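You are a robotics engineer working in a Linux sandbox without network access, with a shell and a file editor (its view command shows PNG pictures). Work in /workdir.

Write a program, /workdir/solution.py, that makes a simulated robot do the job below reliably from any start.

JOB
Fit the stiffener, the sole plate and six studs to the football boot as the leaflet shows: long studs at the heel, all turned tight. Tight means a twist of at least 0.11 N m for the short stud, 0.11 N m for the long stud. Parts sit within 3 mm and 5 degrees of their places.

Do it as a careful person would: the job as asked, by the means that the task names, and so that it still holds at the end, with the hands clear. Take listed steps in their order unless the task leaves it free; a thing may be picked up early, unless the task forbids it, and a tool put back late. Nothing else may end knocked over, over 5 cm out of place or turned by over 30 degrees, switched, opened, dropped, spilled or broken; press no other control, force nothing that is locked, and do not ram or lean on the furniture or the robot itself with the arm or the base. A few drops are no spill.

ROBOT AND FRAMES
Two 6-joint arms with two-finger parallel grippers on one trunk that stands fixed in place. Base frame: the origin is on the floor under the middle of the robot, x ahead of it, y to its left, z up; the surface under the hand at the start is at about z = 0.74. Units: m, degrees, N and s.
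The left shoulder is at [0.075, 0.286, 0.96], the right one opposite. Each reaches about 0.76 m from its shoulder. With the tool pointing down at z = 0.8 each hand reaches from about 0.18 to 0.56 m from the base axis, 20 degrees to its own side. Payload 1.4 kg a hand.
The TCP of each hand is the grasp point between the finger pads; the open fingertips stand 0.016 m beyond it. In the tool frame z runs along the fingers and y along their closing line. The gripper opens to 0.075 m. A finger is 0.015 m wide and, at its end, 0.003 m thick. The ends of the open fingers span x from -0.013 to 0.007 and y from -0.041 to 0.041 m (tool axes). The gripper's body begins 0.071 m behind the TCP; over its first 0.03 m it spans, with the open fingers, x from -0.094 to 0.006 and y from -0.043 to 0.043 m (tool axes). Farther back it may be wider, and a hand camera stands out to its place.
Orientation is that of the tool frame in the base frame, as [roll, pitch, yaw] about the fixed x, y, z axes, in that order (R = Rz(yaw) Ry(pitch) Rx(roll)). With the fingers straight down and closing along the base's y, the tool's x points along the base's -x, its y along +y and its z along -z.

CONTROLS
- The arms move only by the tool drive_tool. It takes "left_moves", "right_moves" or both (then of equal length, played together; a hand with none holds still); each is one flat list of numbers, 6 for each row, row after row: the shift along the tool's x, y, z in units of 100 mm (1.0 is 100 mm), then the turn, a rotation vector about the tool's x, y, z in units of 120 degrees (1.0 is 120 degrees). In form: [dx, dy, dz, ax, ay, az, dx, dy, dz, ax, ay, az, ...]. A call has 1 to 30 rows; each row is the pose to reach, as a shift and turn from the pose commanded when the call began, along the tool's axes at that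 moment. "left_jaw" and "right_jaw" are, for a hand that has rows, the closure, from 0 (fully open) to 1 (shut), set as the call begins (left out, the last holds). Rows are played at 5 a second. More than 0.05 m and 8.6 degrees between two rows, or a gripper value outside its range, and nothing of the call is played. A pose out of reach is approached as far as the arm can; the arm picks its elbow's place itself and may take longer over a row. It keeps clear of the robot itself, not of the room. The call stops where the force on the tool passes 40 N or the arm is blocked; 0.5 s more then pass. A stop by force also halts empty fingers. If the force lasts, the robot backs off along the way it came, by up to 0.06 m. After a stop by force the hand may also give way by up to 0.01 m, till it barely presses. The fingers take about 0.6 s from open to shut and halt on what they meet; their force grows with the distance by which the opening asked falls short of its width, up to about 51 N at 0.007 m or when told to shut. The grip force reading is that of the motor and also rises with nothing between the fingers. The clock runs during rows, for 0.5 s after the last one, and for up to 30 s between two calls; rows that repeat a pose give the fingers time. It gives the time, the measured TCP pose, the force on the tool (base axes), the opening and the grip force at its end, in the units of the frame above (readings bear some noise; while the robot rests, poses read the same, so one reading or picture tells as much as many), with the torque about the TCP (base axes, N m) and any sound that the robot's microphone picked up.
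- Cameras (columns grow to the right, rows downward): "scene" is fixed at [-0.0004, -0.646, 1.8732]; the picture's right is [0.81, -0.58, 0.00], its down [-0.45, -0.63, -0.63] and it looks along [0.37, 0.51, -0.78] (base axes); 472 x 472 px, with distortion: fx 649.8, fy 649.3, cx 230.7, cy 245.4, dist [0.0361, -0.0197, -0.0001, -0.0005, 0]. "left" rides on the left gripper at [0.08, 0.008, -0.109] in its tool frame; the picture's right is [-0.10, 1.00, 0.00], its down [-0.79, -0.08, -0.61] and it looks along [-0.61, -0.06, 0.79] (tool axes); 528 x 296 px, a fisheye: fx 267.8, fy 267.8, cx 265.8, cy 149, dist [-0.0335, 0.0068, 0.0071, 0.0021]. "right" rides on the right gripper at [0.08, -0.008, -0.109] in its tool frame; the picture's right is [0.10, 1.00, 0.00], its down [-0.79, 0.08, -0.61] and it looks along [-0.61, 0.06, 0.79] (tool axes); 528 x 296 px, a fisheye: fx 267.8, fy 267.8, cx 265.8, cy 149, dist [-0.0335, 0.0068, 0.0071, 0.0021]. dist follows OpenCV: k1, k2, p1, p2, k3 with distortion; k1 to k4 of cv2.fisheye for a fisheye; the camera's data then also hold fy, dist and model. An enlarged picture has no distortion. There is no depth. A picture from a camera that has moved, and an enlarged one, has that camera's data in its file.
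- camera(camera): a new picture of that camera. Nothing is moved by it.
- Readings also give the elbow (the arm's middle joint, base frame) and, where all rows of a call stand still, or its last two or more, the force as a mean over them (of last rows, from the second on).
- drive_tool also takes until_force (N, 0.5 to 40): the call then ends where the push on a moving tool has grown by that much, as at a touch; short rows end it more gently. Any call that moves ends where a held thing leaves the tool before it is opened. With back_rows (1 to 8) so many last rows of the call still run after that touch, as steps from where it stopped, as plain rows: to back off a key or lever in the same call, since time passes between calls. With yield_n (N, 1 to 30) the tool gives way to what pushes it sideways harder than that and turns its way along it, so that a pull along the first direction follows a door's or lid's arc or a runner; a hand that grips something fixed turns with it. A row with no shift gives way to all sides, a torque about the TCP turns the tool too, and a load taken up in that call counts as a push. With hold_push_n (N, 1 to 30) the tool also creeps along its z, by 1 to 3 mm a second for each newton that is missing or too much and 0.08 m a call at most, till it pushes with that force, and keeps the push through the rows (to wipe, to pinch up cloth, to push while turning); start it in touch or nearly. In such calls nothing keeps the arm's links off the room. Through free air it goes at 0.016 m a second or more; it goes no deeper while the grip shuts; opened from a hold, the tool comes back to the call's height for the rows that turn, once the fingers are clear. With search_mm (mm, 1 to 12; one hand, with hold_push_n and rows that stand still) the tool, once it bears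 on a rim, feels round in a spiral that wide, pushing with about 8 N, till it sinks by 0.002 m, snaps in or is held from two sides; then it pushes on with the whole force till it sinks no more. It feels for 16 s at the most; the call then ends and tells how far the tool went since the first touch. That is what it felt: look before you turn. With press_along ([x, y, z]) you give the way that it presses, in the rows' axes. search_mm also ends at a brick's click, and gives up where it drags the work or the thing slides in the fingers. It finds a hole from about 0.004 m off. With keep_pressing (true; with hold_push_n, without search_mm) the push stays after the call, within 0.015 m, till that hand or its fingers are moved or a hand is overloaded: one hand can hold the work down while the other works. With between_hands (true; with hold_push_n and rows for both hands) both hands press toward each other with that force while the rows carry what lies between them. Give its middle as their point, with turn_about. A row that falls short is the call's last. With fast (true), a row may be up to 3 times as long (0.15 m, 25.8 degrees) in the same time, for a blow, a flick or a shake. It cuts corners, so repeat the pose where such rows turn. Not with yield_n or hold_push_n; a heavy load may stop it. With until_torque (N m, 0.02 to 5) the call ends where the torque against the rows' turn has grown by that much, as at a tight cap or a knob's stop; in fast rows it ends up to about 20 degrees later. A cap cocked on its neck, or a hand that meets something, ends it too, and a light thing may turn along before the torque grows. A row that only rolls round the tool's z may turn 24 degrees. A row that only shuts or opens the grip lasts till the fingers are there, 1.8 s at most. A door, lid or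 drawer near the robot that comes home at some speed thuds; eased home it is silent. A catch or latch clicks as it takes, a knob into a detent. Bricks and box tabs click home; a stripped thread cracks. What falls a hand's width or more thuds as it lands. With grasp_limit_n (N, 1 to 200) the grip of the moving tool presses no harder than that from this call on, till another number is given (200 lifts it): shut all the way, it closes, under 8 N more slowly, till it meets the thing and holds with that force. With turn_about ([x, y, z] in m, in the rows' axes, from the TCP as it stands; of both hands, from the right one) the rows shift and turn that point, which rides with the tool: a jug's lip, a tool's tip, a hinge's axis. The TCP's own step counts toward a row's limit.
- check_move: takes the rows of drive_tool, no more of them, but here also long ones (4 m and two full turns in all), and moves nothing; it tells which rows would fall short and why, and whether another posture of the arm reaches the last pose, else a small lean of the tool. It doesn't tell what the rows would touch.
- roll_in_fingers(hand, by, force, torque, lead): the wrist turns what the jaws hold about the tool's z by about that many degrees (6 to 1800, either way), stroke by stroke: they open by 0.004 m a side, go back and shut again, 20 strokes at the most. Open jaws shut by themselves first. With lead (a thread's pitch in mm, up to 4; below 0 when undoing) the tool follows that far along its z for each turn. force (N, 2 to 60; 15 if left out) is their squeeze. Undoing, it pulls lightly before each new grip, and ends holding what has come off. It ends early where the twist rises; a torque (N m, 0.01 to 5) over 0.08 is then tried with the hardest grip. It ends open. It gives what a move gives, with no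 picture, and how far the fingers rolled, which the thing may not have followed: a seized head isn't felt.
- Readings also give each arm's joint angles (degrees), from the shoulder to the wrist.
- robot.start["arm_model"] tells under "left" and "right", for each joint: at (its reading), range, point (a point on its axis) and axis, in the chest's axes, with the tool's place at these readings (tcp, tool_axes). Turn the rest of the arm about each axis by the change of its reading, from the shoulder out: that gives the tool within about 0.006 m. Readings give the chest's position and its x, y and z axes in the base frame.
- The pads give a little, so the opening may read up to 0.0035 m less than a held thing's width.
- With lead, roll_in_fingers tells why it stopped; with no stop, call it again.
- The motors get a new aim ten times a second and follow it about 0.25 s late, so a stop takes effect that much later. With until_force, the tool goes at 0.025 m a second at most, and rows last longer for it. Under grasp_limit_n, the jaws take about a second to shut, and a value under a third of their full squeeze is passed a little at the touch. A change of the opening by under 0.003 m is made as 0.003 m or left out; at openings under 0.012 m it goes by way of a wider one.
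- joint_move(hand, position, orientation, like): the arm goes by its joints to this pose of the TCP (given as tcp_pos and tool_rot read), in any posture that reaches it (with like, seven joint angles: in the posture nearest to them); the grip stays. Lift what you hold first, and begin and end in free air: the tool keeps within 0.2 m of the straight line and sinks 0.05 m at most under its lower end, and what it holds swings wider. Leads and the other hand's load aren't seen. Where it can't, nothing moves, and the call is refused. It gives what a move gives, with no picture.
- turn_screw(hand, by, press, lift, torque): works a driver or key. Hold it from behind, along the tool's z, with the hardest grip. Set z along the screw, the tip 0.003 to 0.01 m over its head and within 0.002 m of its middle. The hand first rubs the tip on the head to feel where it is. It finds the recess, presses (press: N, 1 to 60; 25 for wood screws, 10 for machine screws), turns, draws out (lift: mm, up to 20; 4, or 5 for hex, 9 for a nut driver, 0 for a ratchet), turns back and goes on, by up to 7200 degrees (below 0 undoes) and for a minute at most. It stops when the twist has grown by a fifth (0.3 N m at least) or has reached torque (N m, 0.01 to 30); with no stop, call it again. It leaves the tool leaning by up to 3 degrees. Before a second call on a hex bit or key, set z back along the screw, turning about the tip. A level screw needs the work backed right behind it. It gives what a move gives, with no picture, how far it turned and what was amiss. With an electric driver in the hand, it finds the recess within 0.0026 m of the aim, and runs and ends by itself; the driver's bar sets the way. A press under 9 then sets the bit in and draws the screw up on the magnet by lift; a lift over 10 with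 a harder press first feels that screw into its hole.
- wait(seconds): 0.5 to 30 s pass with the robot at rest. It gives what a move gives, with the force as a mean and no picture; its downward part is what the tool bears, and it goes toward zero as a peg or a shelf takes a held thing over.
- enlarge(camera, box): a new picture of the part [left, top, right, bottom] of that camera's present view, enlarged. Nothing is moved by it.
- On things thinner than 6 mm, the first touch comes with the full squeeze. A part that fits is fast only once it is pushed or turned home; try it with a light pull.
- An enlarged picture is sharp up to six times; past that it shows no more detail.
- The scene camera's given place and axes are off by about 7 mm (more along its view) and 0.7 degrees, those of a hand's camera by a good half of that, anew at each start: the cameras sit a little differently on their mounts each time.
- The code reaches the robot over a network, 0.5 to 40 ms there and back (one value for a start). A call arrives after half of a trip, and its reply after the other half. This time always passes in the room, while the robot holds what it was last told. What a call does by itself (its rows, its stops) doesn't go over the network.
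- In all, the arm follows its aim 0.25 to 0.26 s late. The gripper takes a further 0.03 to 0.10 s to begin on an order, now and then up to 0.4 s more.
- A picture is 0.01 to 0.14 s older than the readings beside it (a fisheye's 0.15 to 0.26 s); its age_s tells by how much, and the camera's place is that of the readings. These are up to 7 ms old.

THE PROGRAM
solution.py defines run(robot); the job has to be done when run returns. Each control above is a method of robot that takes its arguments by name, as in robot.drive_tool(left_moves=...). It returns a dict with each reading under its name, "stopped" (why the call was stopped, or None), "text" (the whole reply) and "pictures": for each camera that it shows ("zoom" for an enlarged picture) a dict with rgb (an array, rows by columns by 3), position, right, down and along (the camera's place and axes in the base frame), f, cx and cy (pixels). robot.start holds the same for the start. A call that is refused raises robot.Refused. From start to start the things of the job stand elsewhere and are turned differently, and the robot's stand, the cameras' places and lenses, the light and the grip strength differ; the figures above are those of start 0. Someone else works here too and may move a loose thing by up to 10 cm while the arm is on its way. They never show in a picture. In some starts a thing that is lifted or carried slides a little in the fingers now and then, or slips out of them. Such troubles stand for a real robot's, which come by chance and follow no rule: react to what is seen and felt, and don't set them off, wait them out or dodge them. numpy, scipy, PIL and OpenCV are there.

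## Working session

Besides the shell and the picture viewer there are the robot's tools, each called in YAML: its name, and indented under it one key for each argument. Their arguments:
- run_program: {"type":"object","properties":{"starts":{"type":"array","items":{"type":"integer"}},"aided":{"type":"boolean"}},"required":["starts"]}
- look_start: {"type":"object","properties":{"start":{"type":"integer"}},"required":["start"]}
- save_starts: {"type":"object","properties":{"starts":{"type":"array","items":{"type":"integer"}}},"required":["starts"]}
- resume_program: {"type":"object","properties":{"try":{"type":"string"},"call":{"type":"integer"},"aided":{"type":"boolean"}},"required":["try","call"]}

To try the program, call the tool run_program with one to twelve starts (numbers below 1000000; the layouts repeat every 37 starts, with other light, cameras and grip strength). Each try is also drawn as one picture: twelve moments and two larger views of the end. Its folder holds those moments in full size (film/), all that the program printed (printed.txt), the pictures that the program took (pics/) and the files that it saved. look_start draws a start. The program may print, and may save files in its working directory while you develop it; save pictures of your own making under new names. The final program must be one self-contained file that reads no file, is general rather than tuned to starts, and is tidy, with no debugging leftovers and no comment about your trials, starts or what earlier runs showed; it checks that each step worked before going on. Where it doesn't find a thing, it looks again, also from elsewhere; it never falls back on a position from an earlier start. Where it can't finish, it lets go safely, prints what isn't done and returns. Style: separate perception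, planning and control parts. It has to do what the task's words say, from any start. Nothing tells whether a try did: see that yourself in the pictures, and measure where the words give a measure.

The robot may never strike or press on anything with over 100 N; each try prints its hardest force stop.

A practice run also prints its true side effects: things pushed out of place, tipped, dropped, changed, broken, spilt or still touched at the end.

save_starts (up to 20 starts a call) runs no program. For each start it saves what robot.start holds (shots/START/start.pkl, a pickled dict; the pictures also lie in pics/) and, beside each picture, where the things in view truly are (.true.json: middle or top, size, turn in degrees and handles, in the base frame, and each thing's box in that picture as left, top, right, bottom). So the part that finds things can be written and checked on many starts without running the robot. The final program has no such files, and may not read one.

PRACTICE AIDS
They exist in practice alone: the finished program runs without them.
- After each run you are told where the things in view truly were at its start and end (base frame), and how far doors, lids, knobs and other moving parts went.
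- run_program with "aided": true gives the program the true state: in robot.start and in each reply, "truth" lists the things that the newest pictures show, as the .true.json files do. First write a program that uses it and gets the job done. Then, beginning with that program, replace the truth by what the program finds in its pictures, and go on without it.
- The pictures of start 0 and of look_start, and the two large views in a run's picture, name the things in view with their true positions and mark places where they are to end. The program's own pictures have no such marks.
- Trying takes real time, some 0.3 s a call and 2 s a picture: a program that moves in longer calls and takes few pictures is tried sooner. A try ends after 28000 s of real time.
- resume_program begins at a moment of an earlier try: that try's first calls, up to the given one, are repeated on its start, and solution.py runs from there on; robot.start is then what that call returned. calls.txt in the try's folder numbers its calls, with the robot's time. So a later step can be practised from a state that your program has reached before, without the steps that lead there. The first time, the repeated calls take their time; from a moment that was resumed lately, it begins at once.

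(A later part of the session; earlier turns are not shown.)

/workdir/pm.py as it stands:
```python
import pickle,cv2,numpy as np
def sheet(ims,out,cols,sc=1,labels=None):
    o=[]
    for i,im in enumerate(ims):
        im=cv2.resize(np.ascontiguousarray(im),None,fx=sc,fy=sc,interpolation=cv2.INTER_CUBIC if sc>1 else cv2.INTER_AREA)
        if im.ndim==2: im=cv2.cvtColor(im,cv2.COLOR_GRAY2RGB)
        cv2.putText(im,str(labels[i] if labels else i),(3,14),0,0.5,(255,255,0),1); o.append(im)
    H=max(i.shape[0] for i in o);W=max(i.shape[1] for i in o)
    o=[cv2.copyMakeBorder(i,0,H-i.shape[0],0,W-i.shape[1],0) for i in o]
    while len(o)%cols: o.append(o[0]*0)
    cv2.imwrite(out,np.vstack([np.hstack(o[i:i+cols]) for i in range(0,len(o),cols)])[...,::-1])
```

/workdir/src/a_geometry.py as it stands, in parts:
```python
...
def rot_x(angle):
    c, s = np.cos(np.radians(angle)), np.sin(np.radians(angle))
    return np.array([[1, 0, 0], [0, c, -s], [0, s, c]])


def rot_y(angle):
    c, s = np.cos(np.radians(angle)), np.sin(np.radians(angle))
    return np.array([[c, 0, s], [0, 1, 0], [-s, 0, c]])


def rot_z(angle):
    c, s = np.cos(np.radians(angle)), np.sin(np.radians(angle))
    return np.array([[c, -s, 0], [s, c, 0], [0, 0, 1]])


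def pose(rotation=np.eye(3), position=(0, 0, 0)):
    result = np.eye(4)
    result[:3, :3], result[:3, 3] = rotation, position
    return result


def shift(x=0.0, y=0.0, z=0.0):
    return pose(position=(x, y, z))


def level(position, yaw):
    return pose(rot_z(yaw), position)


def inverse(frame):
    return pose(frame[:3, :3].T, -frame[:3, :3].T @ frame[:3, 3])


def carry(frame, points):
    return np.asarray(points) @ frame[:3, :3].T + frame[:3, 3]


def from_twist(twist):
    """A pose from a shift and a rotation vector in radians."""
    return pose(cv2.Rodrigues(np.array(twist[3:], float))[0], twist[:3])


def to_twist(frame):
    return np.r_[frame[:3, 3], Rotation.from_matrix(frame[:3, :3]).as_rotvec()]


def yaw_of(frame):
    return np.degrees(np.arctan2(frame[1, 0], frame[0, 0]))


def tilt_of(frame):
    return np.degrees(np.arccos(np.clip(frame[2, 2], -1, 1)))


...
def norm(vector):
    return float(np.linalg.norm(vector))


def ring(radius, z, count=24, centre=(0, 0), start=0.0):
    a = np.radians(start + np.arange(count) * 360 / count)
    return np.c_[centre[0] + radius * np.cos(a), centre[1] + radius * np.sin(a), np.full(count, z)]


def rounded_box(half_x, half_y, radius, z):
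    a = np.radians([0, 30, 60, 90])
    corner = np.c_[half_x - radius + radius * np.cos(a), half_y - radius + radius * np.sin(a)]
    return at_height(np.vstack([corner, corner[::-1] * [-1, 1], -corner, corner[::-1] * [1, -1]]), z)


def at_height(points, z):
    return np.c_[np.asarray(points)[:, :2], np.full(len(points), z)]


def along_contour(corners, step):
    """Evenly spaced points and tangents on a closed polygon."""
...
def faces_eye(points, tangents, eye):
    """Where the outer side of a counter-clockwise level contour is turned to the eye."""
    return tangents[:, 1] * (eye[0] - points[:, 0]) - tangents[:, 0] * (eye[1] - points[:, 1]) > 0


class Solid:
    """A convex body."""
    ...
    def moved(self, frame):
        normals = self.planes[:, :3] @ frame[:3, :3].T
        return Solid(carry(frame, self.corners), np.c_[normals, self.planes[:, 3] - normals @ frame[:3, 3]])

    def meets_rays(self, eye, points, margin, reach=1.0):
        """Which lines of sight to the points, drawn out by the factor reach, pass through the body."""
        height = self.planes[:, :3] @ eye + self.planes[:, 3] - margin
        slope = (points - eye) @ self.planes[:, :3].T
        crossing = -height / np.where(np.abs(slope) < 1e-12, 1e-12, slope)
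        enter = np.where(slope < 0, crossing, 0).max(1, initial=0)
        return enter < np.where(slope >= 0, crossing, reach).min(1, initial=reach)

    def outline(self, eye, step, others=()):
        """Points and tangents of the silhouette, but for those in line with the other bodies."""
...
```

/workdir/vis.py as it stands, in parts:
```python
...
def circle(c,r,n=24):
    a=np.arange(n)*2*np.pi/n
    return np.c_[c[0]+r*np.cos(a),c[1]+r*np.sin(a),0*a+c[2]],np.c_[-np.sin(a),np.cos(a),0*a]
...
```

View /workdir/v/a.png

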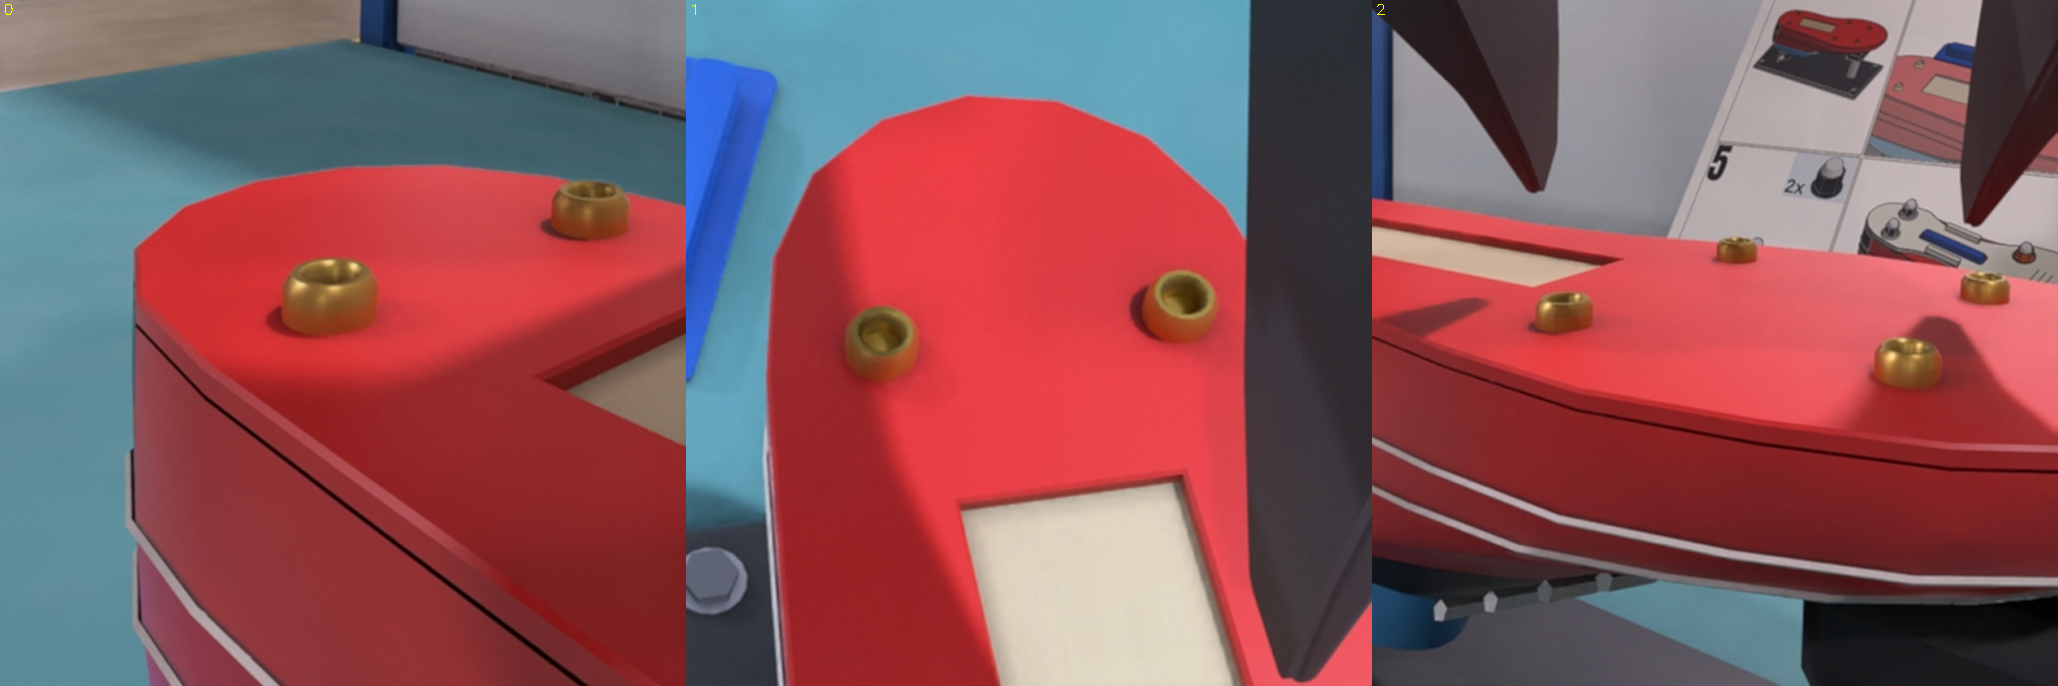

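```bash
cd /workdir && cat > src/b_shapes.py <<'EOF'
# ====================================================================== shapes
# Boot and plate: x from heel to toe, z = 0 on the boot's sole and under the plate.
# Stud: z = 0 under its flange, x through a corner of its hexagon.

TABLE_Z = 0.74
SOLE_Z = TABLE_Z + 0.123
HOLES = np.array([[88, 27], [88, -20], [34, 28], [34, -28], [-100, -19], [-100, 19]]) * MM
HOLE_IS_HEEL = HOLES[:, 0] < 0
INSERT_TOP = 4.4 * MM
POCKET = np.array([-32, 0, -2]) * MM
PLATE_TOP = 3 * MM
BLOCK_TOP = 18 * MM
BLOCK_SEATS = np.array([[x, y] for x in (-50, 0, 50) for y in (-25, 25)]) * MM
THREAD_LENGTH = 5 * MM
STUD_FLATS = 14 * MM

_TOE = [(53, -48.5), (78, -44.5), (99, -38.6), (116, -29.3), (129.5, -17.2), (137.6, -5.5), (140.2, 7.7),
        (137.6, 21), (129.5, 31.2), (116, 41), (99, 47.6), (78, 50), (53, 50)]
_HEEL = [(-80, 35.8), (-98, 34.3), (-116, 30.8), (-129, 23.3), (-137.5, 12), (-140, 0), (-137.5, -12),
         (-129, -23.3), (-116, -30.8), (-98, -34.3), (-80, -35.8)]
_WAIST = [(31.5, 45.6), (19, 37.1), (6, 30.8), (-6, 26.7), (-19, 24.4), (-32, 23.6), (-45, 24.3), (-57, 26.5),
          (-69, 30.5)]
SOLE_OUTLINE = (np.array(_TOE + [(27, 44.6), (0, 36.6), (-27, 33.6), (-53, 35.2)] + _HEEL
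                         + [(-53, -37.8), (-27, -40), (0, -43), (27, -47)]) * [0.9954, 0.977] - [0.2, 0]) * MM
PLATE_OUTLINE = np.array(_TOE + _WAIST + _HEEL + [(x, -y) for x, y in _WAIST[:0:-1]] + [(33, -47.2)]) * MM


def stack(*layers):
    return Solid(np.vstack(layers) * MM)


INSERT = stack(ring(4.35, 0, 16), ring(4.35, 3.55, 16), ring(3.55, 4.36, 16))
PLATED_INSERT = stack(ring(4.35, 2.8, 16), ring(4.35, 3.55, 16), ring(3.55, 4.36, 16))
FLANGE = stack(rounded_box(45, 13, 4, 0.3), rounded_box(45, 13, 4, 1.4))
RIB = stack(rounded_box(36.9, 5.7, 3, 1.7), rounded_box(36.9, 5.7, 3, 10.7), rounded_box(35.4, 4.2, 1.5, 12.1))
LUGS = [stack(rounded_box(20, 2.5, 1, 3), rounded_box(20, 2.5, 1, 12)).moved(shift(-32 * MM, y * MM))
        for y in (-21.5, 21.5)]
STUD_FLANGE = stack(ring(9.49, 0.2), ring(9.49, 1.0))
STUD_THREAD = stack(ring(2.5, 0, 12), ring(2.5, -5, 12))
STUD_HEXAGON = {heel: stack(ring(8.05, 1.2, 6), ring(8.05, top, 6)) for heel, top in ((False, 8.85), (True, 12.9))}
STUD_TIP = {heel: stack(ring(6.7, foot), ring(4.9, foot + 5.5), ring(4.1, foot + 6.2))
            for heel, foot in ((False, 8.85), (True, 12.9))}

FINGER_CORNER = np.array([6, 0, 16]) * MM
FINGER = [stack([(6, 0, 16), (-5.5, 0, 16), (6, 3, 16), (-5.5, 3, 16)],
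                [(6, 0, -11), (-30, 0, -11), (6, 7.8, -11), (-30, 7.8, -11)]),
          stack([(6, 0, -11), (-30, 0, -11), (6, 7.8, -11), (-30, 7.8, -11)],
                [(6, 0, -75), (-94, 0, -75), (6, 24, -75), (-94, 24, -75)])]
PALM = stack([(x, y, z) for x in (-100, 8) for y in (-65, 65) for z in (-110, -68)])


def stud_solids(heel):
    return [STUD_FLANGE, STUD_HEXAGON[heel], STUD_TIP[heel]]


def gripper_solids(gap):
    """The fingers and the palm in the tool frame."""
    mirrors = [pose(np.diag([1.0, side, 1.0]), (0, side * gap / 2, 0)) for side in (-1, 1)]
    return [part.moved(mirror) for part in FINGER for mirror in mirrors] + [PALM]


EOF
cat > src/c_perception.py <<'EOF'
# ====================================================================== perception
# A model is a function of the eye's place (in the thing's frame) that lists the thing's edges.
# The shade of an edge is higher on its inner side, to the left of its tangents.

Edge = namedtuple("Edge", "points tangents shade weight")
Sighting = namedtuple("Sighting", "pose information support count")


def _log(rgb, channel):
    return 60 * np.log(rgb[..., channel] + 20)


def shade_green(rgb):
    return _log(rgb, 1)


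def shade_white(rgb):
    return _log(rgb, 0)


def shade_dark(rgb):
    return -0.75 * (_log(rgb, 0) + _log(rgb, 1))


def shade_red(rgb):
    return _log(rgb, 0) - _log(rgb, 1)


def shade_orange(rgb):
    return 1.5 * (_log(rgb, 0) - _log(rgb, 1))


def shade_brass(rgb):
    return 2 * (_log(rgb, 1) - _log(rgb, 2))


def shade_blue(rgb):
    return 1.5 * (_log(rgb, 2) - _log(rgb, 1)) + 0.5 * (rgb[..., 2] - rgb[..., 1])


def shade_steel(rgb):
    return _log(rgb, 2)


def joined(parts, shade, weight):
    return Edge(np.vstack([p[0] for p in parts]), np.vstack([p[1] for p in parts]), shade, weight)


def only(contour, keep):
    return contour[0][keep], contour[1][keep]


def boot_model(eye, pocket=True):
    rim = along_contour(at_height(SOLE_OUTLINE, 0), 6 * MM)
    inserts = [INSERT.moved(shift(*hole)).outline(eye, 2 * MM) for hole in HOLES]
    edges = [Edge(*only(rim, ~faces_eye(*rim, eye)), shade_red, 0.3), joined(inserts, shade_brass, 0.6)]
    if pocket:
        floor = along_contour(rounded_box(45.2, 12.95, 0.1, 0) * MM + POCKET, 3 * MM)
        lip = along_contour(rounded_box(46.1, 14.15, 0.1, 2) * MM + POCKET, 3 * MM)

        def inside(points, z, half):
            spot = points + (eye - points) * ((z - points[:, 2]) / (eye[2] - points[:, 2]))[:, None]
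            return (np.abs(spot - POCKET)[:, :2] < np.array(half) * MM).all(1)

        edges.append(joined([only(floor, inside(floor[0], 0, (46.1, 14.15))),
                             only(lip, inside(lip[0], POCKET[2], (45.2, 12.95)))], shade_green, 1.0))
    return edges


def stiffener_model(eye):
    return [joined([FLANGE.outline(eye, 2 * MM, [RIB]), RIB.outline(eye, 2 * MM, [FLANGE])], shade_blue, 1.0)]


def plate_model(eye):
    rim = along_contour(at_height(PLATE_OUTLINE, 2.5 * MM), 5 * MM)
    rim = only(rim, ~faces_eye(*rim, eye))
    slot = along_contour(rounded_box(37.6, 6.95, 2, 2.5) * MM + [POCKET[0], 0, 0], 4 * MM)
    slot = only(slot, faces_eye(*slot, eye))
    washers = [along_contour(ring(11 * MM, PLATE_TOP, 72, hole), 3 * MM) for hole in HOLES]
    edges = [Edge(*rim, shade_white, 0.3), Edge(*slot, shade_dark, 0.1), joined(washers, shade_dark, 1.0)]
    return unhidden(edges, eye, LUGS)


def stud_model(heel, hexagon=True, thread=False):
    flange, prism, tip = stud_solids(heel)
    shade = shade_dark if heel else shade_orange

    def model(eye):
        foot = tip.outline(eye, 1.2 * MM)
        near = (foot[0][:, 2] < tip.corners[:, 2].min() + 0.1 * MM)
        edges = [Edge(*flange.outline(eye, 1.2 * MM, [prism, tip] + [STUD_THREAD] * thread), shade, 1.0),
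                 Edge(*only(foot, near), shade_steel, 0.4)]
        if hexagon:
            edges.append(Edge(*prism.outline(eye, 1.0 * MM, [flange, tip]), shade, 1.0))
        return edges

    return model


def finger_model(gap):
    lines = [((4.5, 0.1, 15.86), (-4, 0.1, 15.86), 8), ((-7, 0.1, 14.18), (-19.5, 0.1, 0.18), 8),
             ((5.5, 6.66, -5), (5.5, 3.46, 13), 10), ((5.9, 2.1, 15.5), (5.9, 1.4, 15.5), 4)]
    parts = []
    for side in (-1, 1):
        for start, end, count in lines:
            points = np.linspace(start, end, count) * MM + [0, gap / 2, 0]
            tangent = np.subtract(end, start) / norm(np.subtract(end, start))
            parts.append((points * [1, side, 1], np.tile(tangent * [side, 1, side], (count, 1))))
    return lambda eye: [joined(parts, shade_dark, 1.0)]


def placed(model, frame):
    """The model as a part, at that frame, of a larger thing."""
    back = inverse(frame)
    return lambda eye: [Edge(carry(frame, e.points), e.tangents @ frame[:3, :3].T, e.shade, e.weight)
                        for e in model(carry(back, eye))]


def together(*models):
    return lambda eye: [edge for model in models for edge in model(eye)]


def unhidden(edges, eye, solids):
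    result = []
    for edge in edges:
        seen = np.ones(len(edge.points), bool)
        for solid in solids:
            seen &= ~solid.meets_rays(eye, edge.points, 0.5 * MM, reach=0.995)
        if seen.any():
            result.append(Edge(edge.points[seen], edge.tangents[seen], edge.shade, edge.weight))
    return result


class View:
    """A picture with its lens."""

    def __init__(self, picture):
        self.rgb = picture["rgb"].astype(np.float32)
        self.focal = np.array([picture["f"], picture.get("fy", picture["f"])])
        self.centre = np.array([picture["cx"], picture["cy"]]) - 0.5
        self.fisheye = picture["dist"] if picture.get("model") == "fisheye" else None
        self.size = np.array(self.rgb.shape[1::-1])

    def pixels(self, points):
        """Where points of the camera's frame lie in the picture."""
        if self.fisheye is None:
            return points[..., :2] / np.maximum(points[..., 2:], 1e-3) * self.focal + self.centre
        off = np.linalg.norm(points[..., :2], axis=-1, keepdims=True) + 1e-12
        angle = np.arctan2(off, points[..., 2:])
        bent = angle * np.polyval(np.r_[self.fisheye[::-1], 1], np.minimum(angle, 1.3) ** 2)
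        return points[..., :2] / off * bent * self.focal + self.centre

    def pixels_per_mm(self, points):
        depth = points[:, 2] if self.fisheye is None else np.linalg.norm(points, axis=1)
        return self.focal[0] * MM / np.maximum(depth, 0.05)

    def shows(self, pixels):
        return ((pixels > 2) & (pixels < self.size - 3)).all(-1)

    def project(self, frame, edge):
        """An edge's points in view, their pixels, outward normals and scale."""
        points = carry(frame, edge.points)
        pixels = self.pixels(points)
        ahead = self.pixels(carry(frame, edge.points + edge.tangents * 1e-4)) - pixels
        normals = ahead[:, ::-1] * [-1, 1] / (np.linalg.norm(ahead, axis=1, keepdims=True) + 1e-12)
        seen = self.shows(pixels) & (points[:, 2] > 0.02)
        return edge.points[seen], pixels[seen], normals[seen], self.pixels_per_mm(points[seen])


def sample(image, pixels):
    pixels = pixels.astype(np.float32)
    return cv2.remap(image, pixels[..., 0], pixels[..., 1], cv2.INTER_LINEAR, borderMode=cv2.BORDER_REPLICATE)


def nearest_steps(view, shade, pixels, normals, reach):
    """Seeks along each normal, up to reach pixels, the place where the shade falls."""
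    way = np.arange(-int(reach.max() + 5), int(reach.max() + 5) + 0.1, 0.5)
    line = pixels[:, None] + normals[:, None] * way[:, None]
    beside = normals[:, None, ::-1] * [1, -1]
    profile = shade(sum(sample(view.rgb, line + k * beside) for k in (-1, 0, 1)) / 3)
    fall = -2 * gaussian_filter1d(profile, 2, order=1, axis=1, mode="nearest")
    peak = np.zeros(fall.shape, bool)
    peak[:, 1:-1] = (fall[:, 1:-1] >= fall[:, :-2]) & (fall[:, 1:-1] > fall[:, 2:])
    merit = np.where(peak & (np.abs(way) <= reach[:, None]), fall * np.exp(-0.5 * (way / reach[:, None]) ** 2), 0)
    best, rows = np.clip(merit.argmax(1), 1, len(way) - 2), np.arange(len(pixels))
    before, at, after = fall[rows, best - 1], fall[rows, best], fall[rows, best + 1]
    offset = way[best] + 0.25 * (before - after) / np.minimum(before - 2 * at + after, -1e-6)
    return pixels + normals * offset[:, None], (merit[rows, best] > 0) & (at > 2.0)


def visible_edges(model, frame, blockers):
    back = inverse(frame)
    return unhidden(model(back[:3, 3]), back[:3, 3], [solid.moved(back) for solid in blockers])


def slide(views, frame, model, blockers, reach_mm, turn=0.0):
    """Shifts the thing in its own plane, and turns it, to where its edges meet the picture's."""
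    edges = visible_edges(model, frame, blockers)
    if not edges:
        return frame
    step = max(0.6, reach_mm / 9)
    ticks = np.arange(-round(reach_mm / step), round(reach_mm / step) + 1) * step * MM
    grid = np.array([(x, y, 0) for x in ticks for y in ticks])
    arm = max(np.linalg.norm(edge.points[:, :2], axis=1).max() for edge in edges)
    count = int(np.ceil(np.radians(turn) * arm / (1.5 * step * MM)))
    yaws = np.linspace(-turn, turn, 2 * count + 1) if count else [0.0]
    score = np.zeros((len(yaws), len(grid)))
    for view in views:
        blur = max(1.0, 0.6 * step * view.pixels_per_mm(frame[None, :3, 3])[0])
        slopes = {}
        for edge in edges:
            if edge.shade not in slopes:
                smooth = cv2.GaussianBlur(edge.shade(view.rgb), (0, 0), blur)
                slopes[edge.shade] = np.dstack(np.gradient(smooth * blur)[::-1])
            for k, yaw in enumerate(yaws):
                points, _, normals, _ = view.project(frame @ pose(rot_z(yaw)), edge)
                if len(points):
                    pixels = view.pixels(carry(frame, grid[:, None] + points @ rot_z(yaw).T))
                    fall = -(sample(slopes[edge.shade], pixels) * normals).sum(-1)
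                    score[k] += np.sqrt(edge.weight) * (np.clip(fall, -2, 8) * view.shows(pixels)).sum(1)
    k, j = np.unravel_index(score.argmax(), score.shape)
    return frame @ level(grid[j], yaws[k])


def align(views, frame, model, blockers, spread, reaches=(3, 2, 1.3, 0.8, 0.6)):
    """Fits the thing's pose in the camera's frame; spread says how far (mm, degrees) it may be from frame."""
    prior = np.diag(1 / np.r_[np.array(spread[:3]) * MM, np.radians(spread[3:])] ** 2)
    guess = inverse(frame)
    for reach in reaches:
        matches, sought = [], 0
        for edge in visible_edges(model, frame, blockers):
            for view in views:
                points, pixels, normals, scale = view.project(frame, edge)
                sought += len(points)
                if len(points):
                    found, good = nearest_steps(view, edge.shade, pixels, normals, np.clip(reach * scale, 1.5, 60))
                    weights = edge.weight * np.minimum(1, scale[good] / 3) ** 2
                    matches.append((view, points[good], found[good], normals[good] / scale[good, None], weights))
        if sum(len(match[1]) for match in matches) < 6:
            return Sighting(frame, prior, 0.0, 0)

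        def misfit(trial):
            return np.concatenate([((view.pixels(carry(trial, points)) - found) * normals).sum(1)
                                   for view, points, found, normals, _ in matches])

        weights = np.concatenate([match[4] for match in matches]) / max(0.25, 0.4 * reach) ** 2
        for _ in range(3):
            errors = misfit(frame)
            slope = np.array([misfit(frame @ from_twist(d)) - errors for d in np.eye(6) * 1e-6]).T / 1e-6
            robust = weights / (1 + (errors / max(0.2, 0.4 * reach)) ** 2) ** 2
            information = slope.T @ (slope * robust[:, None])
            pull = slope.T @ (robust * errors) + prior @ to_twist(guess @ frame)
            frame = frame @ from_twist(-np.linalg.solve(information + prior, pull))
    close = int((np.abs(misfit(frame)) < 0.4).sum())
    return Sighting(frame, information, close / sought, close)


def hexagon_turn(views, frame, heel, blockers):
    """The turn about its axis at which a stud's hexagon fits the pictures best."""
    flange, prism, tip = stud_solids(heel)
    shade = shade_dark if heel else shade_orange
    angles = np.arange(0, 60, 2.5)
    score = np.zeros(len(angles))
    for view in views:
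        blur = max(1.0, 0.2 * view.pixels_per_mm(frame[None, :3, 3])[0])
        slopes = np.dstack(np.gradient(cv2.GaussianBlur(shade(view.rgb), (0, 0), blur) * blur)[::-1])
        for k, angle in enumerate(angles):
            turned = frame @ pose(rot_z(angle))
            model = lambda eye: [Edge(*prism.outline(eye, 0.4 * MM, [flange, tip]), shade, 1.0)]
            for edge in visible_edges(model, turned, blockers):
                _, pixels, normals, _ = view.project(turned, edge)
                if len(pixels):
                    score[k] += np.clip(-(sample(slopes, pixels[None])[0] * normals).sum(1), 0, 10).sum()
    return angles[score.argmax()]


EOF
cat > src/d_planning.py <<'EOF'
# ====================================================================== planning
# Joints: base, shoulder, elbow, wrist pitch, wrist yaw, wrist roll.

UPPER_ARM, FOREARM, WRIST = 0.264, np.array([0.245, 0, 0.06]), 0.074
HAND = np.array([0.044, 0, 0.1663])
FLANGE_TO_TOOL = np.array([[0, 0, 1.0], [0, 1, 0], [-1, 0, 0]])
BASE = {"left": np.array([0.06, 0.3, 0.96]), "right": np.array([0.06, -0.3, 0.96])}
WRIST_RANGE = np.array([84, 84, 114])


def attitude(heading, pitch):
    """The tool's axes with upright pads, the fingers leaning from straight down by pitch toward heading."""
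    return rot_z(heading) @ rot_y(-pitch) @ np.diag([-1.0, 1, -1])


def corner_pose(place, heading, pitch):
    """The tool's pose that puts the fingertips' lowest corners to both sides of that place."""
    return pose(attitude(heading, pitch), place) @ shift(*-FINGER_CORNER)


def bearing(side, place):
    return np.degrees(np.arctan2(place[1] - BASE[side][1], place[0] - BASE[side][0]))


def links(side, q):
    """The frames of the six joints."""
    steps = [pose(rot_z(q[0]), BASE[side]), pose(rot_y(q[1]), (0.02, 0, 0)), pose(rot_y(q[2] - 90), (0, 0, UPPER_ARM)),
             pose(rot_y(q[3]), FOREARM), pose(rot_z(q[4]), (WRIST, 0, 0)), pose(rot_x(q[5]) @ FLANGE_TO_TOOL)]
    frames = [steps[0]]
    for step in steps[1:]:
        frames.append(frames[-1] @ step)
    return frames


def forward(side, q):
    return links(side, q)[-1] @ shift(*HAND)


def solve_joints(side, tool):
    """The joints for a pose of the tool, or None if it is too far."""
    wrist = carry(tool, -HAND) - BASE[side]
    base = np.degrees(np.arctan2(wrist[1], wrist[0]))
    fingers = rot_z(-base) @ tool[:3, 2]
    dip, yaw = np.arctan2(-fingers[2], fingers[0]), np.degrees(np.arcsin(fingers[1]))
    out, up = np.hypot(*wrist[:2]) - 0.02 - WRIST * np.cos(dip), wrist[2] + WRIST * np.sin(dip)
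    fore = norm(FOREARM)
    cosine = (out ** 2 + up ** 2 - UPPER_ARM ** 2 - fore ** 2) / (2 * UPPER_ARM * fore)
    if abs(cosine) > 1:
        return None
    bend = np.arccos(cosine)
    shoulder = np.degrees(np.arctan2(out, up) - np.arctan2(fore * np.sin(bend), UPPER_ARM + fore * cosine))
    elbow = np.degrees(bend + np.arctan2(FOREARM[2], FOREARM[0]))
    rest = (rot_z(base) @ rot_y(np.degrees(dip)) @ rot_z(yaw)).T @ tool[:3, :3] @ FLANGE_TO_TOOL.T
    return np.array([base, shoulder, elbow, np.degrees(dip) - shoulder - elbow + 90, yaw,
                     np.degrees(np.arctan2(rest[2, 1], rest[1, 1]))])


def ease(q):
    """How many degrees a posture is from the nearest limit or from a straight elbow."""
    if q is None:
        return -np.inf
    return min(q[2] - 30, 150 - q[2], q[1] + 60, *(WRIST_RANGE - np.abs(q[3:])))


def weight_torques(side, q):
    """What the arm's own weight does at each joint, in N m."""
    frames = links(side, q)
    at = [frame[:3, 3] for frame in frames]
    masses = [(1.3, (at[1] + at[2]) / 2, 1), (1.0, (at[2] + at[3]) / 2, 2), (0.45, 0.3 * at[3] + 0.7 * at[4], 3),
              (0.4, carry(frames[5], [0, 0, 0.03]), 4), (0.6, carry(frames[5], [0.025, 0, 0.08]), 5)]
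    axes = [frame[:3, k] for frame, k in zip(frames, (2, 1, 1, 1, 2, 2))]
    levers = [sum(mass * (centre - at[j]) for mass, centre, link in masses if link >= j) for j in range(6)]
    return np.array([9.81 * (lever[0] * axis[1] - lever[1] * axis[0]) for lever, axis in zip(levers, axes)])


class Calibration:
    """Tells the true pose of a hand and its camera from the motors' readings.

    The unknowns are the joints' zeros, their sag under weight, the base joint's play, the camera's seat on the
    hand and the place of the boot, which stands still and serves as the target.
    """

    EXPECTED = np.r_[np.zeros(6), 0, 0.06, 0.2, 0.3, 0.3, 0, 0.2, np.zeros(6), np.zeros(4)]
    SPREAD = np.r_[np.full(6, 2.5), 1e-3, 0.05, 0.2, 0.4, 0.6, 1e-3, 0.1, 4, 4, 4, 0.4, 0.4, 0.4, 30, 30, 5, 5]

    def __init__(self, side, mount):
        self.side, self.given_mount = side, mount
        self.values = self.EXPECTED.copy()
        self.first_boot, self.fingers, self.records = None, None, []

    def error(self, weight, slack, values=None):
        values = self.values if values is None else values
        return values[:6] + values[6:12] * weight - [values[12] * slack, 0, 0, 0, 0, 0]

    def tool(self, q, slack):
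        return forward(self.side, q + self.error(weight_torques(self.side, q), slack))

    def readings_for(self, tool, slack):
        true = solve_joints(self.side, tool)
        if true is None:
            return None
        return true - self.error(weight_torques(self.side, true - self.values[:6]), slack)

    def mount(self, values=None):
        values = self.values if values is None else values
        return self.given_mount @ from_twist(np.r_[values[13:16] * MM, np.radians(values[16:19])])

    def boot(self, values=None):
        values = self.values if values is None else values
        return self.first_boot @ level(values[19:22] * MM, values[22])

    @staticmethod
    def _whitener(sighting, millimetres, degrees):
        spread = np.linalg.inv(sighting.information + np.eye(6))
        return np.linalg.cholesky(np.linalg.inv(
            spread + np.diag(np.r_[[millimetres * MM] * 3, [np.radians(degrees)] * 3] ** 2))).T

    def add_fingers(self, sighting):
        self.fingers = (inverse(sighting.pose), self._whitener(sighting, 0.15, 1.0))
        self.solve()

    def add_boot(self, q, slack, sighting):
        if self.first_boot is None:
            seen = self.tool(q, slack) @ self.mount() @ sighting.pose
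            self.first_boot = level([*seen[:2, 3], SOLE_Z], yaw_of(seen))
        self.records.append((q, weight_torques(self.side, q), slack, inverse(sighting.pose),
                             self._whitener(sighting, 0.4, 0.08)))
        self.solve()

    def _misfit(self, values):
        seat = inverse(self.mount(values))
        parts = [(values - self.EXPECTED) / self.SPREAD]
        if self.fingers:
            parts.append(self.fingers[1] @ to_twist(self.fingers[0] @ seat))
        for q, weight, slack, unseen, whitener in self.records:
            tool = forward(self.side, q + self.error(weight, slack, values))
            parts.append(whitener @ to_twist(unseen @ seat @ inverse(tool) @ self.boot(values)))
        return np.concatenate(parts)

    def solve(self):
        self.values = least_squares(self._misfit, self.values, loss="soft_l1", f_scale=2.0, x_scale=self.SPREAD,
                                    max_nfev=12).x


EOF
cat > src/e_control.py <<'EOF'
# ====================================================================== control

class Trouble(Exception):
    """A step cannot go on as it is."""


class Arm:
    """One arm with its camera. Poses are true ones, as far as the calibration knows."""

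    def __init__(self, robot, side):
        self.robot, self.side = robot, side
        self.slack, self.q = 0.0, None
        picture = robot.start["pictures"][side]
        self.lens = View(picture)
        left, _, right = np.linalg.svd(np.array([picture["right"], picture["down"], picture["along"]]).T)
        self.calibration = Calibration(side, inverse(self._read_pose(robot.start)) @ pose(left @ right, picture["position"]))
        self._take(robot.start)
        self.aim = self.q.copy()
        self.lag = {1: np.array([0.33, 0.85, 0.8, 1.0, 0.65, 0.6]), -1: -np.array([0.33, 1.45, 1.4, 1.0, 0.65, 0.6])}
        self.kick = {1: np.array([0.8, 2.0, 1.1, 1.5, 1.2, 1.1]), -1: np.array([0.8, 2.4, 1.7, 1.5, 1.2, 1.1])}

    # ---- readings

    def _read_pose(self, reply):
        rotation = Rotation.from_euler("xyz", reply[self.side + "_tool_rot"], degrees=True).as_matrix()
        return pose(rotation, reply[self.side + "_tcp_pos"])

    def _take(self, reply):
        """Reads the joints, refined by the tool's place, which is told more finely than they are."""
        angles = np.array(reply[self.side + "_joint angles"])[[0, 1, 3, 4, 5, 6]] - [0, 0, 0, 0, 90, 0]
        q = angles * ([-1, 1, 1, 1, 1, -1] if self.side == "left" else [1, 1, 1, 1, -1, 1])
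        tool = forward(self.side, q)
        slope = np.array([forward(self.side, q + d)[:3, 3] - tool[:3, 3] for d in np.eye(6) * 0.01]).T * 100
        miss = np.array(reply[self.side + "_tcp_pos"]) - tool[:3, 3]
        q = q + slope.T @ np.linalg.solve(slope @ slope.T + 1e-6 * np.eye(3), miss)
        if self.q is not None:
            self.slack = float(np.clip(self.slack + (q[0] - self.q[0]) / max(0.05, self.calibration.values[12]), -1, 1))
        self.q = q
        self.gap = reply[self.side + "_finger_gap"]
        self.force = np.array(reply[self.side + "_force"])
        self.moment = np.array(reply[self.side + "_moment"])
        self.reply = reply

    @property
    def tool(self):
        return self.calibration.tool(self.q, self.slack)

    @property
    def camera(self):
        return self.tool @ self.calibration.mount()

    @property
    def rest(self):
        """How far the aim lies from a joint that no spring pulls."""
        return (self.lag[1] + self.lag[-1]) / 2

    def joints_for(self, tool, start=None):
        """The readings that give this pose when the arm comes from start."""
        q = self.calibration.readings_for(tool, 0.0)
        if ease(q) < -3:
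            raise Trouble("a pose is out of reach of the %s arm" % self.side)
        play = self.calibration.values[12]
        link = (self.q[0] - play * self.slack) if start is None else start[0]
        q[0] += play * np.sign(q[0] - link)
        return q

    # ---- moves

    def play(self, aims, gap=None, **options):
        """Sends aims for the joints as rows, 30 to a call."""
        for first in range(0, len(aims), 30):
            back = inverse(forward(self.side, self.aim))
            twists = np.array([to_twist(back @ forward(self.side, q)) for q in aims[first:first + 30]])
            options[self.side + "_moves"] = np.c_[twists[:, :3] * 10, np.degrees(twists[:, 3:]) / 120].ravel().tolist()
            if gap is not None:
                options[self.side + "_jaw"] = float(np.clip(1 - gap / 0.075, 0, 1))
            self._take(self.robot.drive_tool(**options))
            self.aim = np.array(aims[first:first + 30][-1], float)
            if self.reply["stopped"] or "out of reach" in self.reply["text"]:
                raise Trouble("the %s arm was stopped (%s)" % (self.side, self.reply["stopped"] or "out of reach"))

    def rows(self, aims, pace=1.0):
        """Rows from the present aim through these aims, as long as the pace allows."""
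        result, last = [], self.aim
        for aim in aims:
            count = 1
            while True:
                between = np.linspace(last, aim, count + 1)
                frames = [forward(self.side, q) for q in between]
                steps = np.array([to_twist(inverse(a) @ b) for a, b in zip(frames, frames[1:])])
                excess = max(np.linalg.norm(steps[:, :3], axis=1).max() / (0.045 * pace),
                             np.degrees(np.linalg.norm(steps[:, 3:], axis=1).max()) / (8 * pace))
                if excess <= 1:
                    break
                count = max(count + 1, int(count * excess))
            result += list(between[1:])
            last = aim
        return result

    def led(self, way):
        """Aims that lead the joints along a way of readings by as much as friction holds them back."""
        aims, last = [], self.q
        for q in way:
            share = np.clip((q - last) / 0.3, -1, 1)
            aims.append(q + self.rest + share * (self.lag[1] - self.rest))
            last = q
        return aims

    def move(self, *tools, pace=1.0, gap=None, hold=1, **options):
        """Goes through the poses, straight in the joints from one to the next."""
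        way = []
        for tool in tools:
            way.append(self.joints_for(tool, way[-1] if way else None))
        self.move_joints(way, pace, gap, hold, **options)

    def move_joints(self, way, pace=1.0, gap=None, hold=1, **options):
        travel = way[-1] - (way[-2] if len(way) > 1 else self.q)
        aims = self.rows(self.led(way), pace)
        self.play(aims + aims[-1:] * hold, gap, **options)
        for j in np.nonzero(np.abs(travel) > 3)[0]:
            lag = self.lag[int(np.sign(travel[j]))]
            lag[j] += 0.25 * np.clip(self.aim[j] - self.q[j] - lag[j], -0.5, 0.5)

    def nudge(self, change):
        """Moves joints by less than their friction would let them, with one short kick each."""
        before, pulse = self.q.copy(), np.zeros(6)
        change = np.clip(change, -0.9, 0.9)
        for j in np.nonzero(change)[0]:
            sign = int(np.sign(change[j]))
            pulse[j] = sign * self.kick[sign][j] + change[j] / 0.6
        peak, after = np.where(pulse, before + pulse, before + self.rest), before + change + self.rest
        if len(self.rows([peak, after], 1.05)) > 2 and np.count_nonzero(change) > 1:
            first = np.where(np.arange(6) == np.argmax(np.abs(pulse) * [1, 2, 1, 0.5, 0.5, 0.1]), change, 0)
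            self.nudge(first)
            return self.nudge(change - first)
        self.play(self.rows([peak, after], 1.05))
        for j in np.nonzero(change)[0]:
            sign = int(np.sign(change[j]))
            went = (self.q[j] - before[j]) * sign
            short = abs(change[j]) - went
            self.kick[sign][j] += 0.15 + 0.5 * short if went < 0.04 else np.clip(0.6 * short, -0.3, 0.3)
            self.kick[sign][j] = np.clip(self.kick[sign][j], 0.3, 3.4)

    def settle(self, goal, point=FINGER_CORNER, within=(0.5, 0.5, 0.7), degrees=0.7, tries=10):
        """Brings a point of the tool to its place in the goal pose: outward, sideways and upward within mm."""
        place, axes = carry(goal, point), rot_z(self.q[0]).T
        for _ in range(tries):
            wanted = self.joints_for(goal) - self.q
            change = np.where((np.abs(wanted) > degrees) & (np.arange(6) > 2), wanted, 0)
            miss = axes @ (place - carry(self.tool, point))
            if not change.any() and (np.abs(miss) < np.array(within) * MM).all():
                return True

            def spot(q):
                return axes @ carry(self.calibration.tool(q, self.slack), point)

            here = spot(self.q + change)
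            slope = np.array([spot(self.q + change + d) - here for d in np.eye(6)[:3] * 0.01]).T * 100
            change[:3] = np.linalg.solve(slope, axes @ place - here)
            change[:3] *= (np.abs(slope * change[:3]) > 0.5 * MM * np.array(within)[:, None]).any(0)
            change[0] += self.calibration.values[12] * (np.sign(change[0]) - self.slack) * (change[0] != 0)
            if np.abs(change).max() > 1.8:
                self.move_joints([self.q + change])
            else:
                self.nudge(change)
        return False

    def grip(self, gap, newtons=None, rows=3):
        options = {} if newtons is None else {"grasp_limit_n": newtons}
        self.play([self.aim] * rows, gap, **options)

    # ---- pictures

    def picture(self):
        return View(self.robot.camera(camera=self.side)["pictures"][self.side])

    def close_up(self, points, margin=8 * MM):
        """An enlarged picture of these places."""
        points = carry(inverse(self.camera), points)
        pixels = self.lens.pixels(points)
        border = margin / MM * self.lens.pixels_per_mm(points).max()
        low, high = np.maximum(pixels.min(0) - border, 0), np.minimum(pixels.max(0) + border, self.lens.size)
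        half = np.clip((high - low) / 2, 44, self.lens.size / 2)
        middle = np.clip((low + high) / 2, half, self.lens.size - half)
        box = [int(v) for v in np.r_[middle - half, middle + half]]
        return View(self.robot.enlarge(camera=self.side, box=box)["pictures"]["zoom"])

    def blockers(self, solids=()):
        """The gripper and these bodies of the base frame, in the camera's frame."""
        seat, back = inverse(self.calibration.mount()), inverse(self.camera)
        return [solid.moved(seat) for solid in gripper_solids(self.gap)] + [solid.moved(back) for solid in solids]

    def locate(self, views, model, guess, spread, reach_mm=0, turn=0, solids=()):
        """Fits a thing near the guessed pose; the sighting's pose is in the base frame."""
        camera, blockers = self.camera, self.blockers(solids)
        frame = inverse(camera) @ guess
        if reach_mm:
            frame = slide(views, frame, model, blockers, reach_mm, turn)
        sighting = align(views, frame, model, blockers, spread)
        return sighting._replace(pose=camera @ sighting.pose)


EOF
cat > build.sh <<'EOF'
#!/bin/bash
# usage: build.sh [extra files]  -> solution.py
cat src/[a-z]_*.py "$@" > solution.py
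EOF
chmod +x build.sh
cat > dbg.py <<'EOF'

import pickle, time, os
np.set_printoptions(precision=2, suppress=True, linewidth=220)
_N = [0]
def show(arm, views, tag, *things):
    """things: (model, base pose)"""
    back = inverse(arm.camera)
    for view in views:
        im = view.rgb.astype(np.uint8).copy()
        for model, frame in things:
            for edge in visible_edges(model, back @ frame, arm.blockers()):
                for p in view.project(back @ frame, edge)[1]:
                    cv2.circle(im, tuple(int(round(v * 16)) for v in p), 14, (0, 255, 0), -1, cv2.LINE_AA, 4)
        _N[0] += 1
        cv2.imwrite('o%03d_%s.jpg' % (_N[0], tag), im[::-1, ::-1, ::-1], [cv2.IMWRITE_JPEG_QUALITY, 92])
def fmt(T):
    return '%s yaw %.1f tilt %.1f' % (T[:3, 3] * 1e3, yaw_of(T), tilt_of(T))
EOF
cat > ov.py <<'EOF'
import sys,glob,cv2,os
from pm import sheet
d=sys.argv[1]; d=d if os.path.isdir(d) else sorted(glob.glob('runs/%s*'%d))[-1]
F=sorted(glob.glob(d+'/o*%s*.jpg'%(sys.argv[2] if len(sys.argv)>2 else '')))
if len(sys.argv)>3: F=eval('F[%s]'%sys.argv[3])
cols=int(sys.argv[4]) if len(sys.argv)>4 else 4
ims=[cv2.imread(f)[...,::-1] for f in F]
sheet(ims,'v/a.png',cols,min(1.5,2000/cols/max(i.shape[1] for i in ims)),[os.path.basename(f)[1:-4] for f in F]); print(len(F))
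EOF
cat > exp1.py <<'EOF'

def calibrate_fingers(arm):
    tips = [carry(arm.tool, [0, s * arm.gap / 2, 0.008]) for s in (-1, 1)]
    views = [arm.close_up([tip], 15 * MM) for tip in tips]
    model = finger_model(arm.gap)
    corner = shift(*FINGER_CORNER)
    seat = inverse(arm.calibration.mount())
    facing = pose(position=(seat @ corner)[:3, 3])
    frame = slide(views, facing, placed(model, inverse(facing) @ seat), [], 11) @ inverse(facing) @ seat
    s = align(views, frame, model, [], (6, 6, 6, .5, .5, .5), (4, 3, 2, 1.3, .8, .5))
    arm.calibration.add_fingers(s)
    print('fingers', s.support, s.count, arm.calibration.values[13:19])

def sight_boot(arm, guess, reach, turn):
    views = [arm.close_up(carry(guess, at_height(SOLE_OUTLINE, 0)), 10 * MM)]
    s = arm.locate(views, boot_model, guess, (10, 10, 10, 4, 4, 4), reach, turn)
    if s.support < .6:
        s = arm.locate(views, boot_model, s.pose, (10, 10, 10, 4, 4, 4), 6, 1)
    print('boot', fmt(s.pose), round(s.support, 2), s.count, views[0].size, arm.q, arm.slack)
    show(arm, views, 'boot', (boot_model, s.pose))
    if s.support > .5:
        arm.calibration.add_boot(arm.q, arm.slack, s._replace(pose=inverse(arm.camera) @ s.pose))
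        print('   ', arm.calibration.values)

def run(robot):
    arms = {s: Arm(robot, s) for s in ('left', 'right')}
    def park(a):
        k = 1 if a.side == 'left' else -1
        a.move(pose(attitude(k * 20, 0), (0.25, k * 0.45, 1.0)))
    for a in arms.values():
        park(a); calibrate_fingers(a)
    boot = level((.535, 0, SOLE_Z), -90)
    for side, k in (('right', -1), ('left', 1)):
        a = arms[side]
        for n, (p, dh, pitch) in enumerate([((.47, .02, .99), 0, 15), ((.50, .06, .95), 30, 25), ((.50, .06, .95), -30, 25), ((.52, -.04, .93), 0, 45), ((.52, .05, .92), 35, 40), ((.52, .05, .92), -35, 40), ((.50, .12, .94), 0, 15)]):
            p = (p[0], k * p[1], p[2])
            a.move(pose(attitude(bearing(side, p) + dh, pitch), p), hold=2)
            t = time.process_time()
            sight_boot(a, a.calibration.boot() if a.calibration.first_boot is not None else boot, 25 if n < 2 else 8, 5 if n < 2 else 1)
            print('    cpu', time.process_time() - t)
        print(a.lag)
        pickle.dump(a.calibration.__dict__, open('cal_%s.pkl' % side, 'wb'))
        rng = np.random.default_rng(0)
        for n in range(8 if side == 'right' else 0):
            g = corner_pose(np.array((.54, -.06, .89)) + rng.normal(size=3) * [.015, .015, .002], 28 + rng.normal() * 15, 42)
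            a.move(shift(z=.03) @ g, g); t = a.reply['t']; m0 = carry(a.tool, FINGER_CORNER) - carry(g, FINGER_CORNER)
            ok = a.settle(g)
            print('settle', ok, m0 * 1e3, (carry(a.tool, FINGER_CORNER) - carry(g, FINGER_CORNER)) * 1e3, round((a.reply['t'] - t), 1), a.kick[1], a.kick[-1])
            b = a.calibration.boot(); views = [a.close_up(carry(b, at_height(HOLES, 0)), 10 * MM)]
            s = a.locate(views, boot_model, b, (3, 3, 3, 1, 1, 1), 4)
            c = carry(a.tool, FINGER_CORNER)
            print('     vision', (carry(b @ inverse(s.pose), c) - c) * 1e3, round(s.support, 2), a.slack)
        a.move(shift(z=.05) @ a.tool); park(a)
EOF
./build.sh dbg.py exp1.py && python -c "
exec(open('solution.py').read())
for side,k in (('right',-1),('left',1)):
  for p,dh,pitch in [((.47, .02, .99), 0, 15), ((.50, .06, .95), 30, 25), ((.50, .06, .95), -30, 25), ((.52, -.04, .93), 0, 45), ((.52, .05, .92), 35, 40), ((.52, .05, .92), -35, 40), ((.50, .12, .94), 0, 15)]:
    p=(p[0],k*p[1],p[2]); T=pose(attitude(bearing(side,p)+dh,pitch),p); q=solve_joints(side,T); print(q,ease(q),abs(forward(side,q)-T).max(),weight_torques(side,q))
"
```

```text
Traceback (most recent call last):
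  File "<string>", line 5, in <module>
    p=(p[0],k*p[1],p[2]); T=pose(attitude(bearing(side,p)+dh,pitch),p); q=solve_joints(side,T); print(q,ease(q),abs(forward(side,q)-T).max(),weight_torques(side,q))
                                                                                                                    ~~~~~~~^^^^^^^^
  File "<string>", line 519, in forward
  File "<string>", line 510, in links
TypeError: 'NoneType' object is not subscriptable
```

```bash
cd /workdir && cat >> src/d_planning.py <<'EOF'
def viewpoint(side, mount, target, swing, pitch, distance, clearance):
    """A pose from which the hand's camera sees the target, with the fingertips that far above it or more."""
    axes = attitude(bearing(side, target) + swing, pitch)
    best = None
    for slant in range(18, 50, 3):
        ray = axes @ rot_y(-slant) @ UP
        tool = pose(axes, target - distance * ray - axes @ mount[:3, 3])
        tool[2, 3] += max(0.0, target[2] + clearance - carry(tool, FINGER_CORNER)[2])
        comfort = min(12, ease(solve_joints(side, tool)))
        if best is None or comfort > best[0]:
            best = comfort, tool
    return best[1]


EOF
python - <<'EOF'
import re
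s=open('/workdir/exp1.py').read()
a=s.index("        for n, (p, dh, pitch)"); b=s.index("            t = time.process_time()")
s=s[:a]+"""        for n, (x, dh, pitch, d) in enumerate(VIEWS):
            a.move(viewpoint(side, a.calibration.mount(), carry(boot, [-k * x, 0, 0]), dh, pitch, d, .04), hold=2)
"""+s[b:]
s="\nVIEWS=[(0,0,18,.25),(.04,35,25,.2),(.04,-35,25,.2),(-.03,0,42,.2),(.03,40,40,.18),(.03,-40,40,.18),(.08,0,10,.2)]"+s
open('/workdir/exp1.py','w').write(s)
EOF
./build.sh dbg.py exp1.py && python -c "
exec(open('solution.py').read())
boot = level((.535, 0, SOLE_Z), -90)
for side,k in (('right',-1),('left',1)):
  for x,dh,pitch,d in VIEWS:
    T=viewpoint(side,shift(.08,0,-.109),carry(boot,[-k*x,0,0]),dh,pitch,d,.04); q=solve_joints(side,T); print(T[:3,3],q,ease(q),abs(forward(side,q)-T).max(),weight_torques(side,q))
"
```

```text
[ 0.47 -0.04  0.95] [32.28 44.56 48.83 68.6   0.    0.  ] 15.39508304817096 1.1102230246251565e-16 [ 0.   10.72  5.08  0.34 -0.   -0.  ]
[ 0.52 -0.06  0.94] [ 25.01  50.6   42.13  67.26  15.32 -35.97] 12.132012660276992 2.220446049250313e-16 [ 0.   11.36  5.15  0.42 -0.07  0.  ]
[ 0.51 -0.04  0.94] [ 32.38  50.6   42.13  67.26 -15.32  35.97] 12.132012660277027 2.220446049250313e-16 [ 0.   11.36  5.15  0.42  0.07  0.  ]
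[0.5  0.01 0.94] [34.79 32.13 80.75 25.11 -0.    0.  ] 50.753157084809075 2.220446049250313e-16 [ 0.    9.96  5.69  0.92 -0.   -0.  ]
[ 0.53 -0.05  0.93] [ 22.31  39.96  67.46  42.95  28.19 -39.7 ] 37.45619500925484 2.220446049250313e-16 [ 0.   10.62  5.47  0.65 -0.17  0.  ]
[ 0.51 -0.03  0.93] [ 36.92  39.96  67.46  42.95 -28.19  39.7 ] 37.45619500925483 1.1102230246251565e-16 [ 0.   10.62  5.47  0.65  0.17  0.  ]
[ 0.48 -0.11  0.92] [24.85 47.36 50.65 71.99 -0.    0.  ] 12.010860641186497 1.6653345369377348e-16 [ 0.   10.83  4.92  0.12  0.    0.  ]
[0.47 0.04 0.95] [-32.28  44.56  48.83  68.6   -0.    -0.  ] 15.39508304817096 1.1102230246251565e-16 [ 0.   10.72  5.08  0.34  0.    0.  ]
[0.51 0.04 0.94] [-32.38  50.6   42.13  67.26  15.32 -35.97] 12.132012660277027 2.220446049250313e-16 [ 0.   11.36  5.15  0.42 -0.07 -0.  ]
[0.52 0.06 0.94] [-25.01  50.6   42.13  67.26 -15.32  35.97] 12.132012660276992 2.220446049250313e-16 [ 0.   11.36  5.15  0.42  0.07 -0.  ]
[ 0.5  -0.01  0.94] [-34.79  32.13  80.75  25.11   0.    -0.  ] 50.753157084809075 2.220446049250313e-16 [0.   9.96 5.69 0.92 0.   0.  ]
[0.51 0.03 0.93] [-36.92  39.96  67.46  42.95  28.19 -39.7 ] 37.45619500925483 1.1102230246251565e-16 [ 0.   10.62  5.47  0.65 -0.17  0.  ]
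[0.53 0.05 0.93] [-22.31  39.96  67.46  42.95 -28.19  39.7 ] 37.45619500925484 2.220446049250313e-16 [ 0.   10.62  5.47  0.65  0.17 -0.  ]
[0.48 0.11 0.92] [-24.85  47.36  50.65  71.99   0.    -0.  ] 12.010860641186497 1.6653345369377348e-16 [ 0.   10.83  4.92  0.12 -0.   -0.  ]
```

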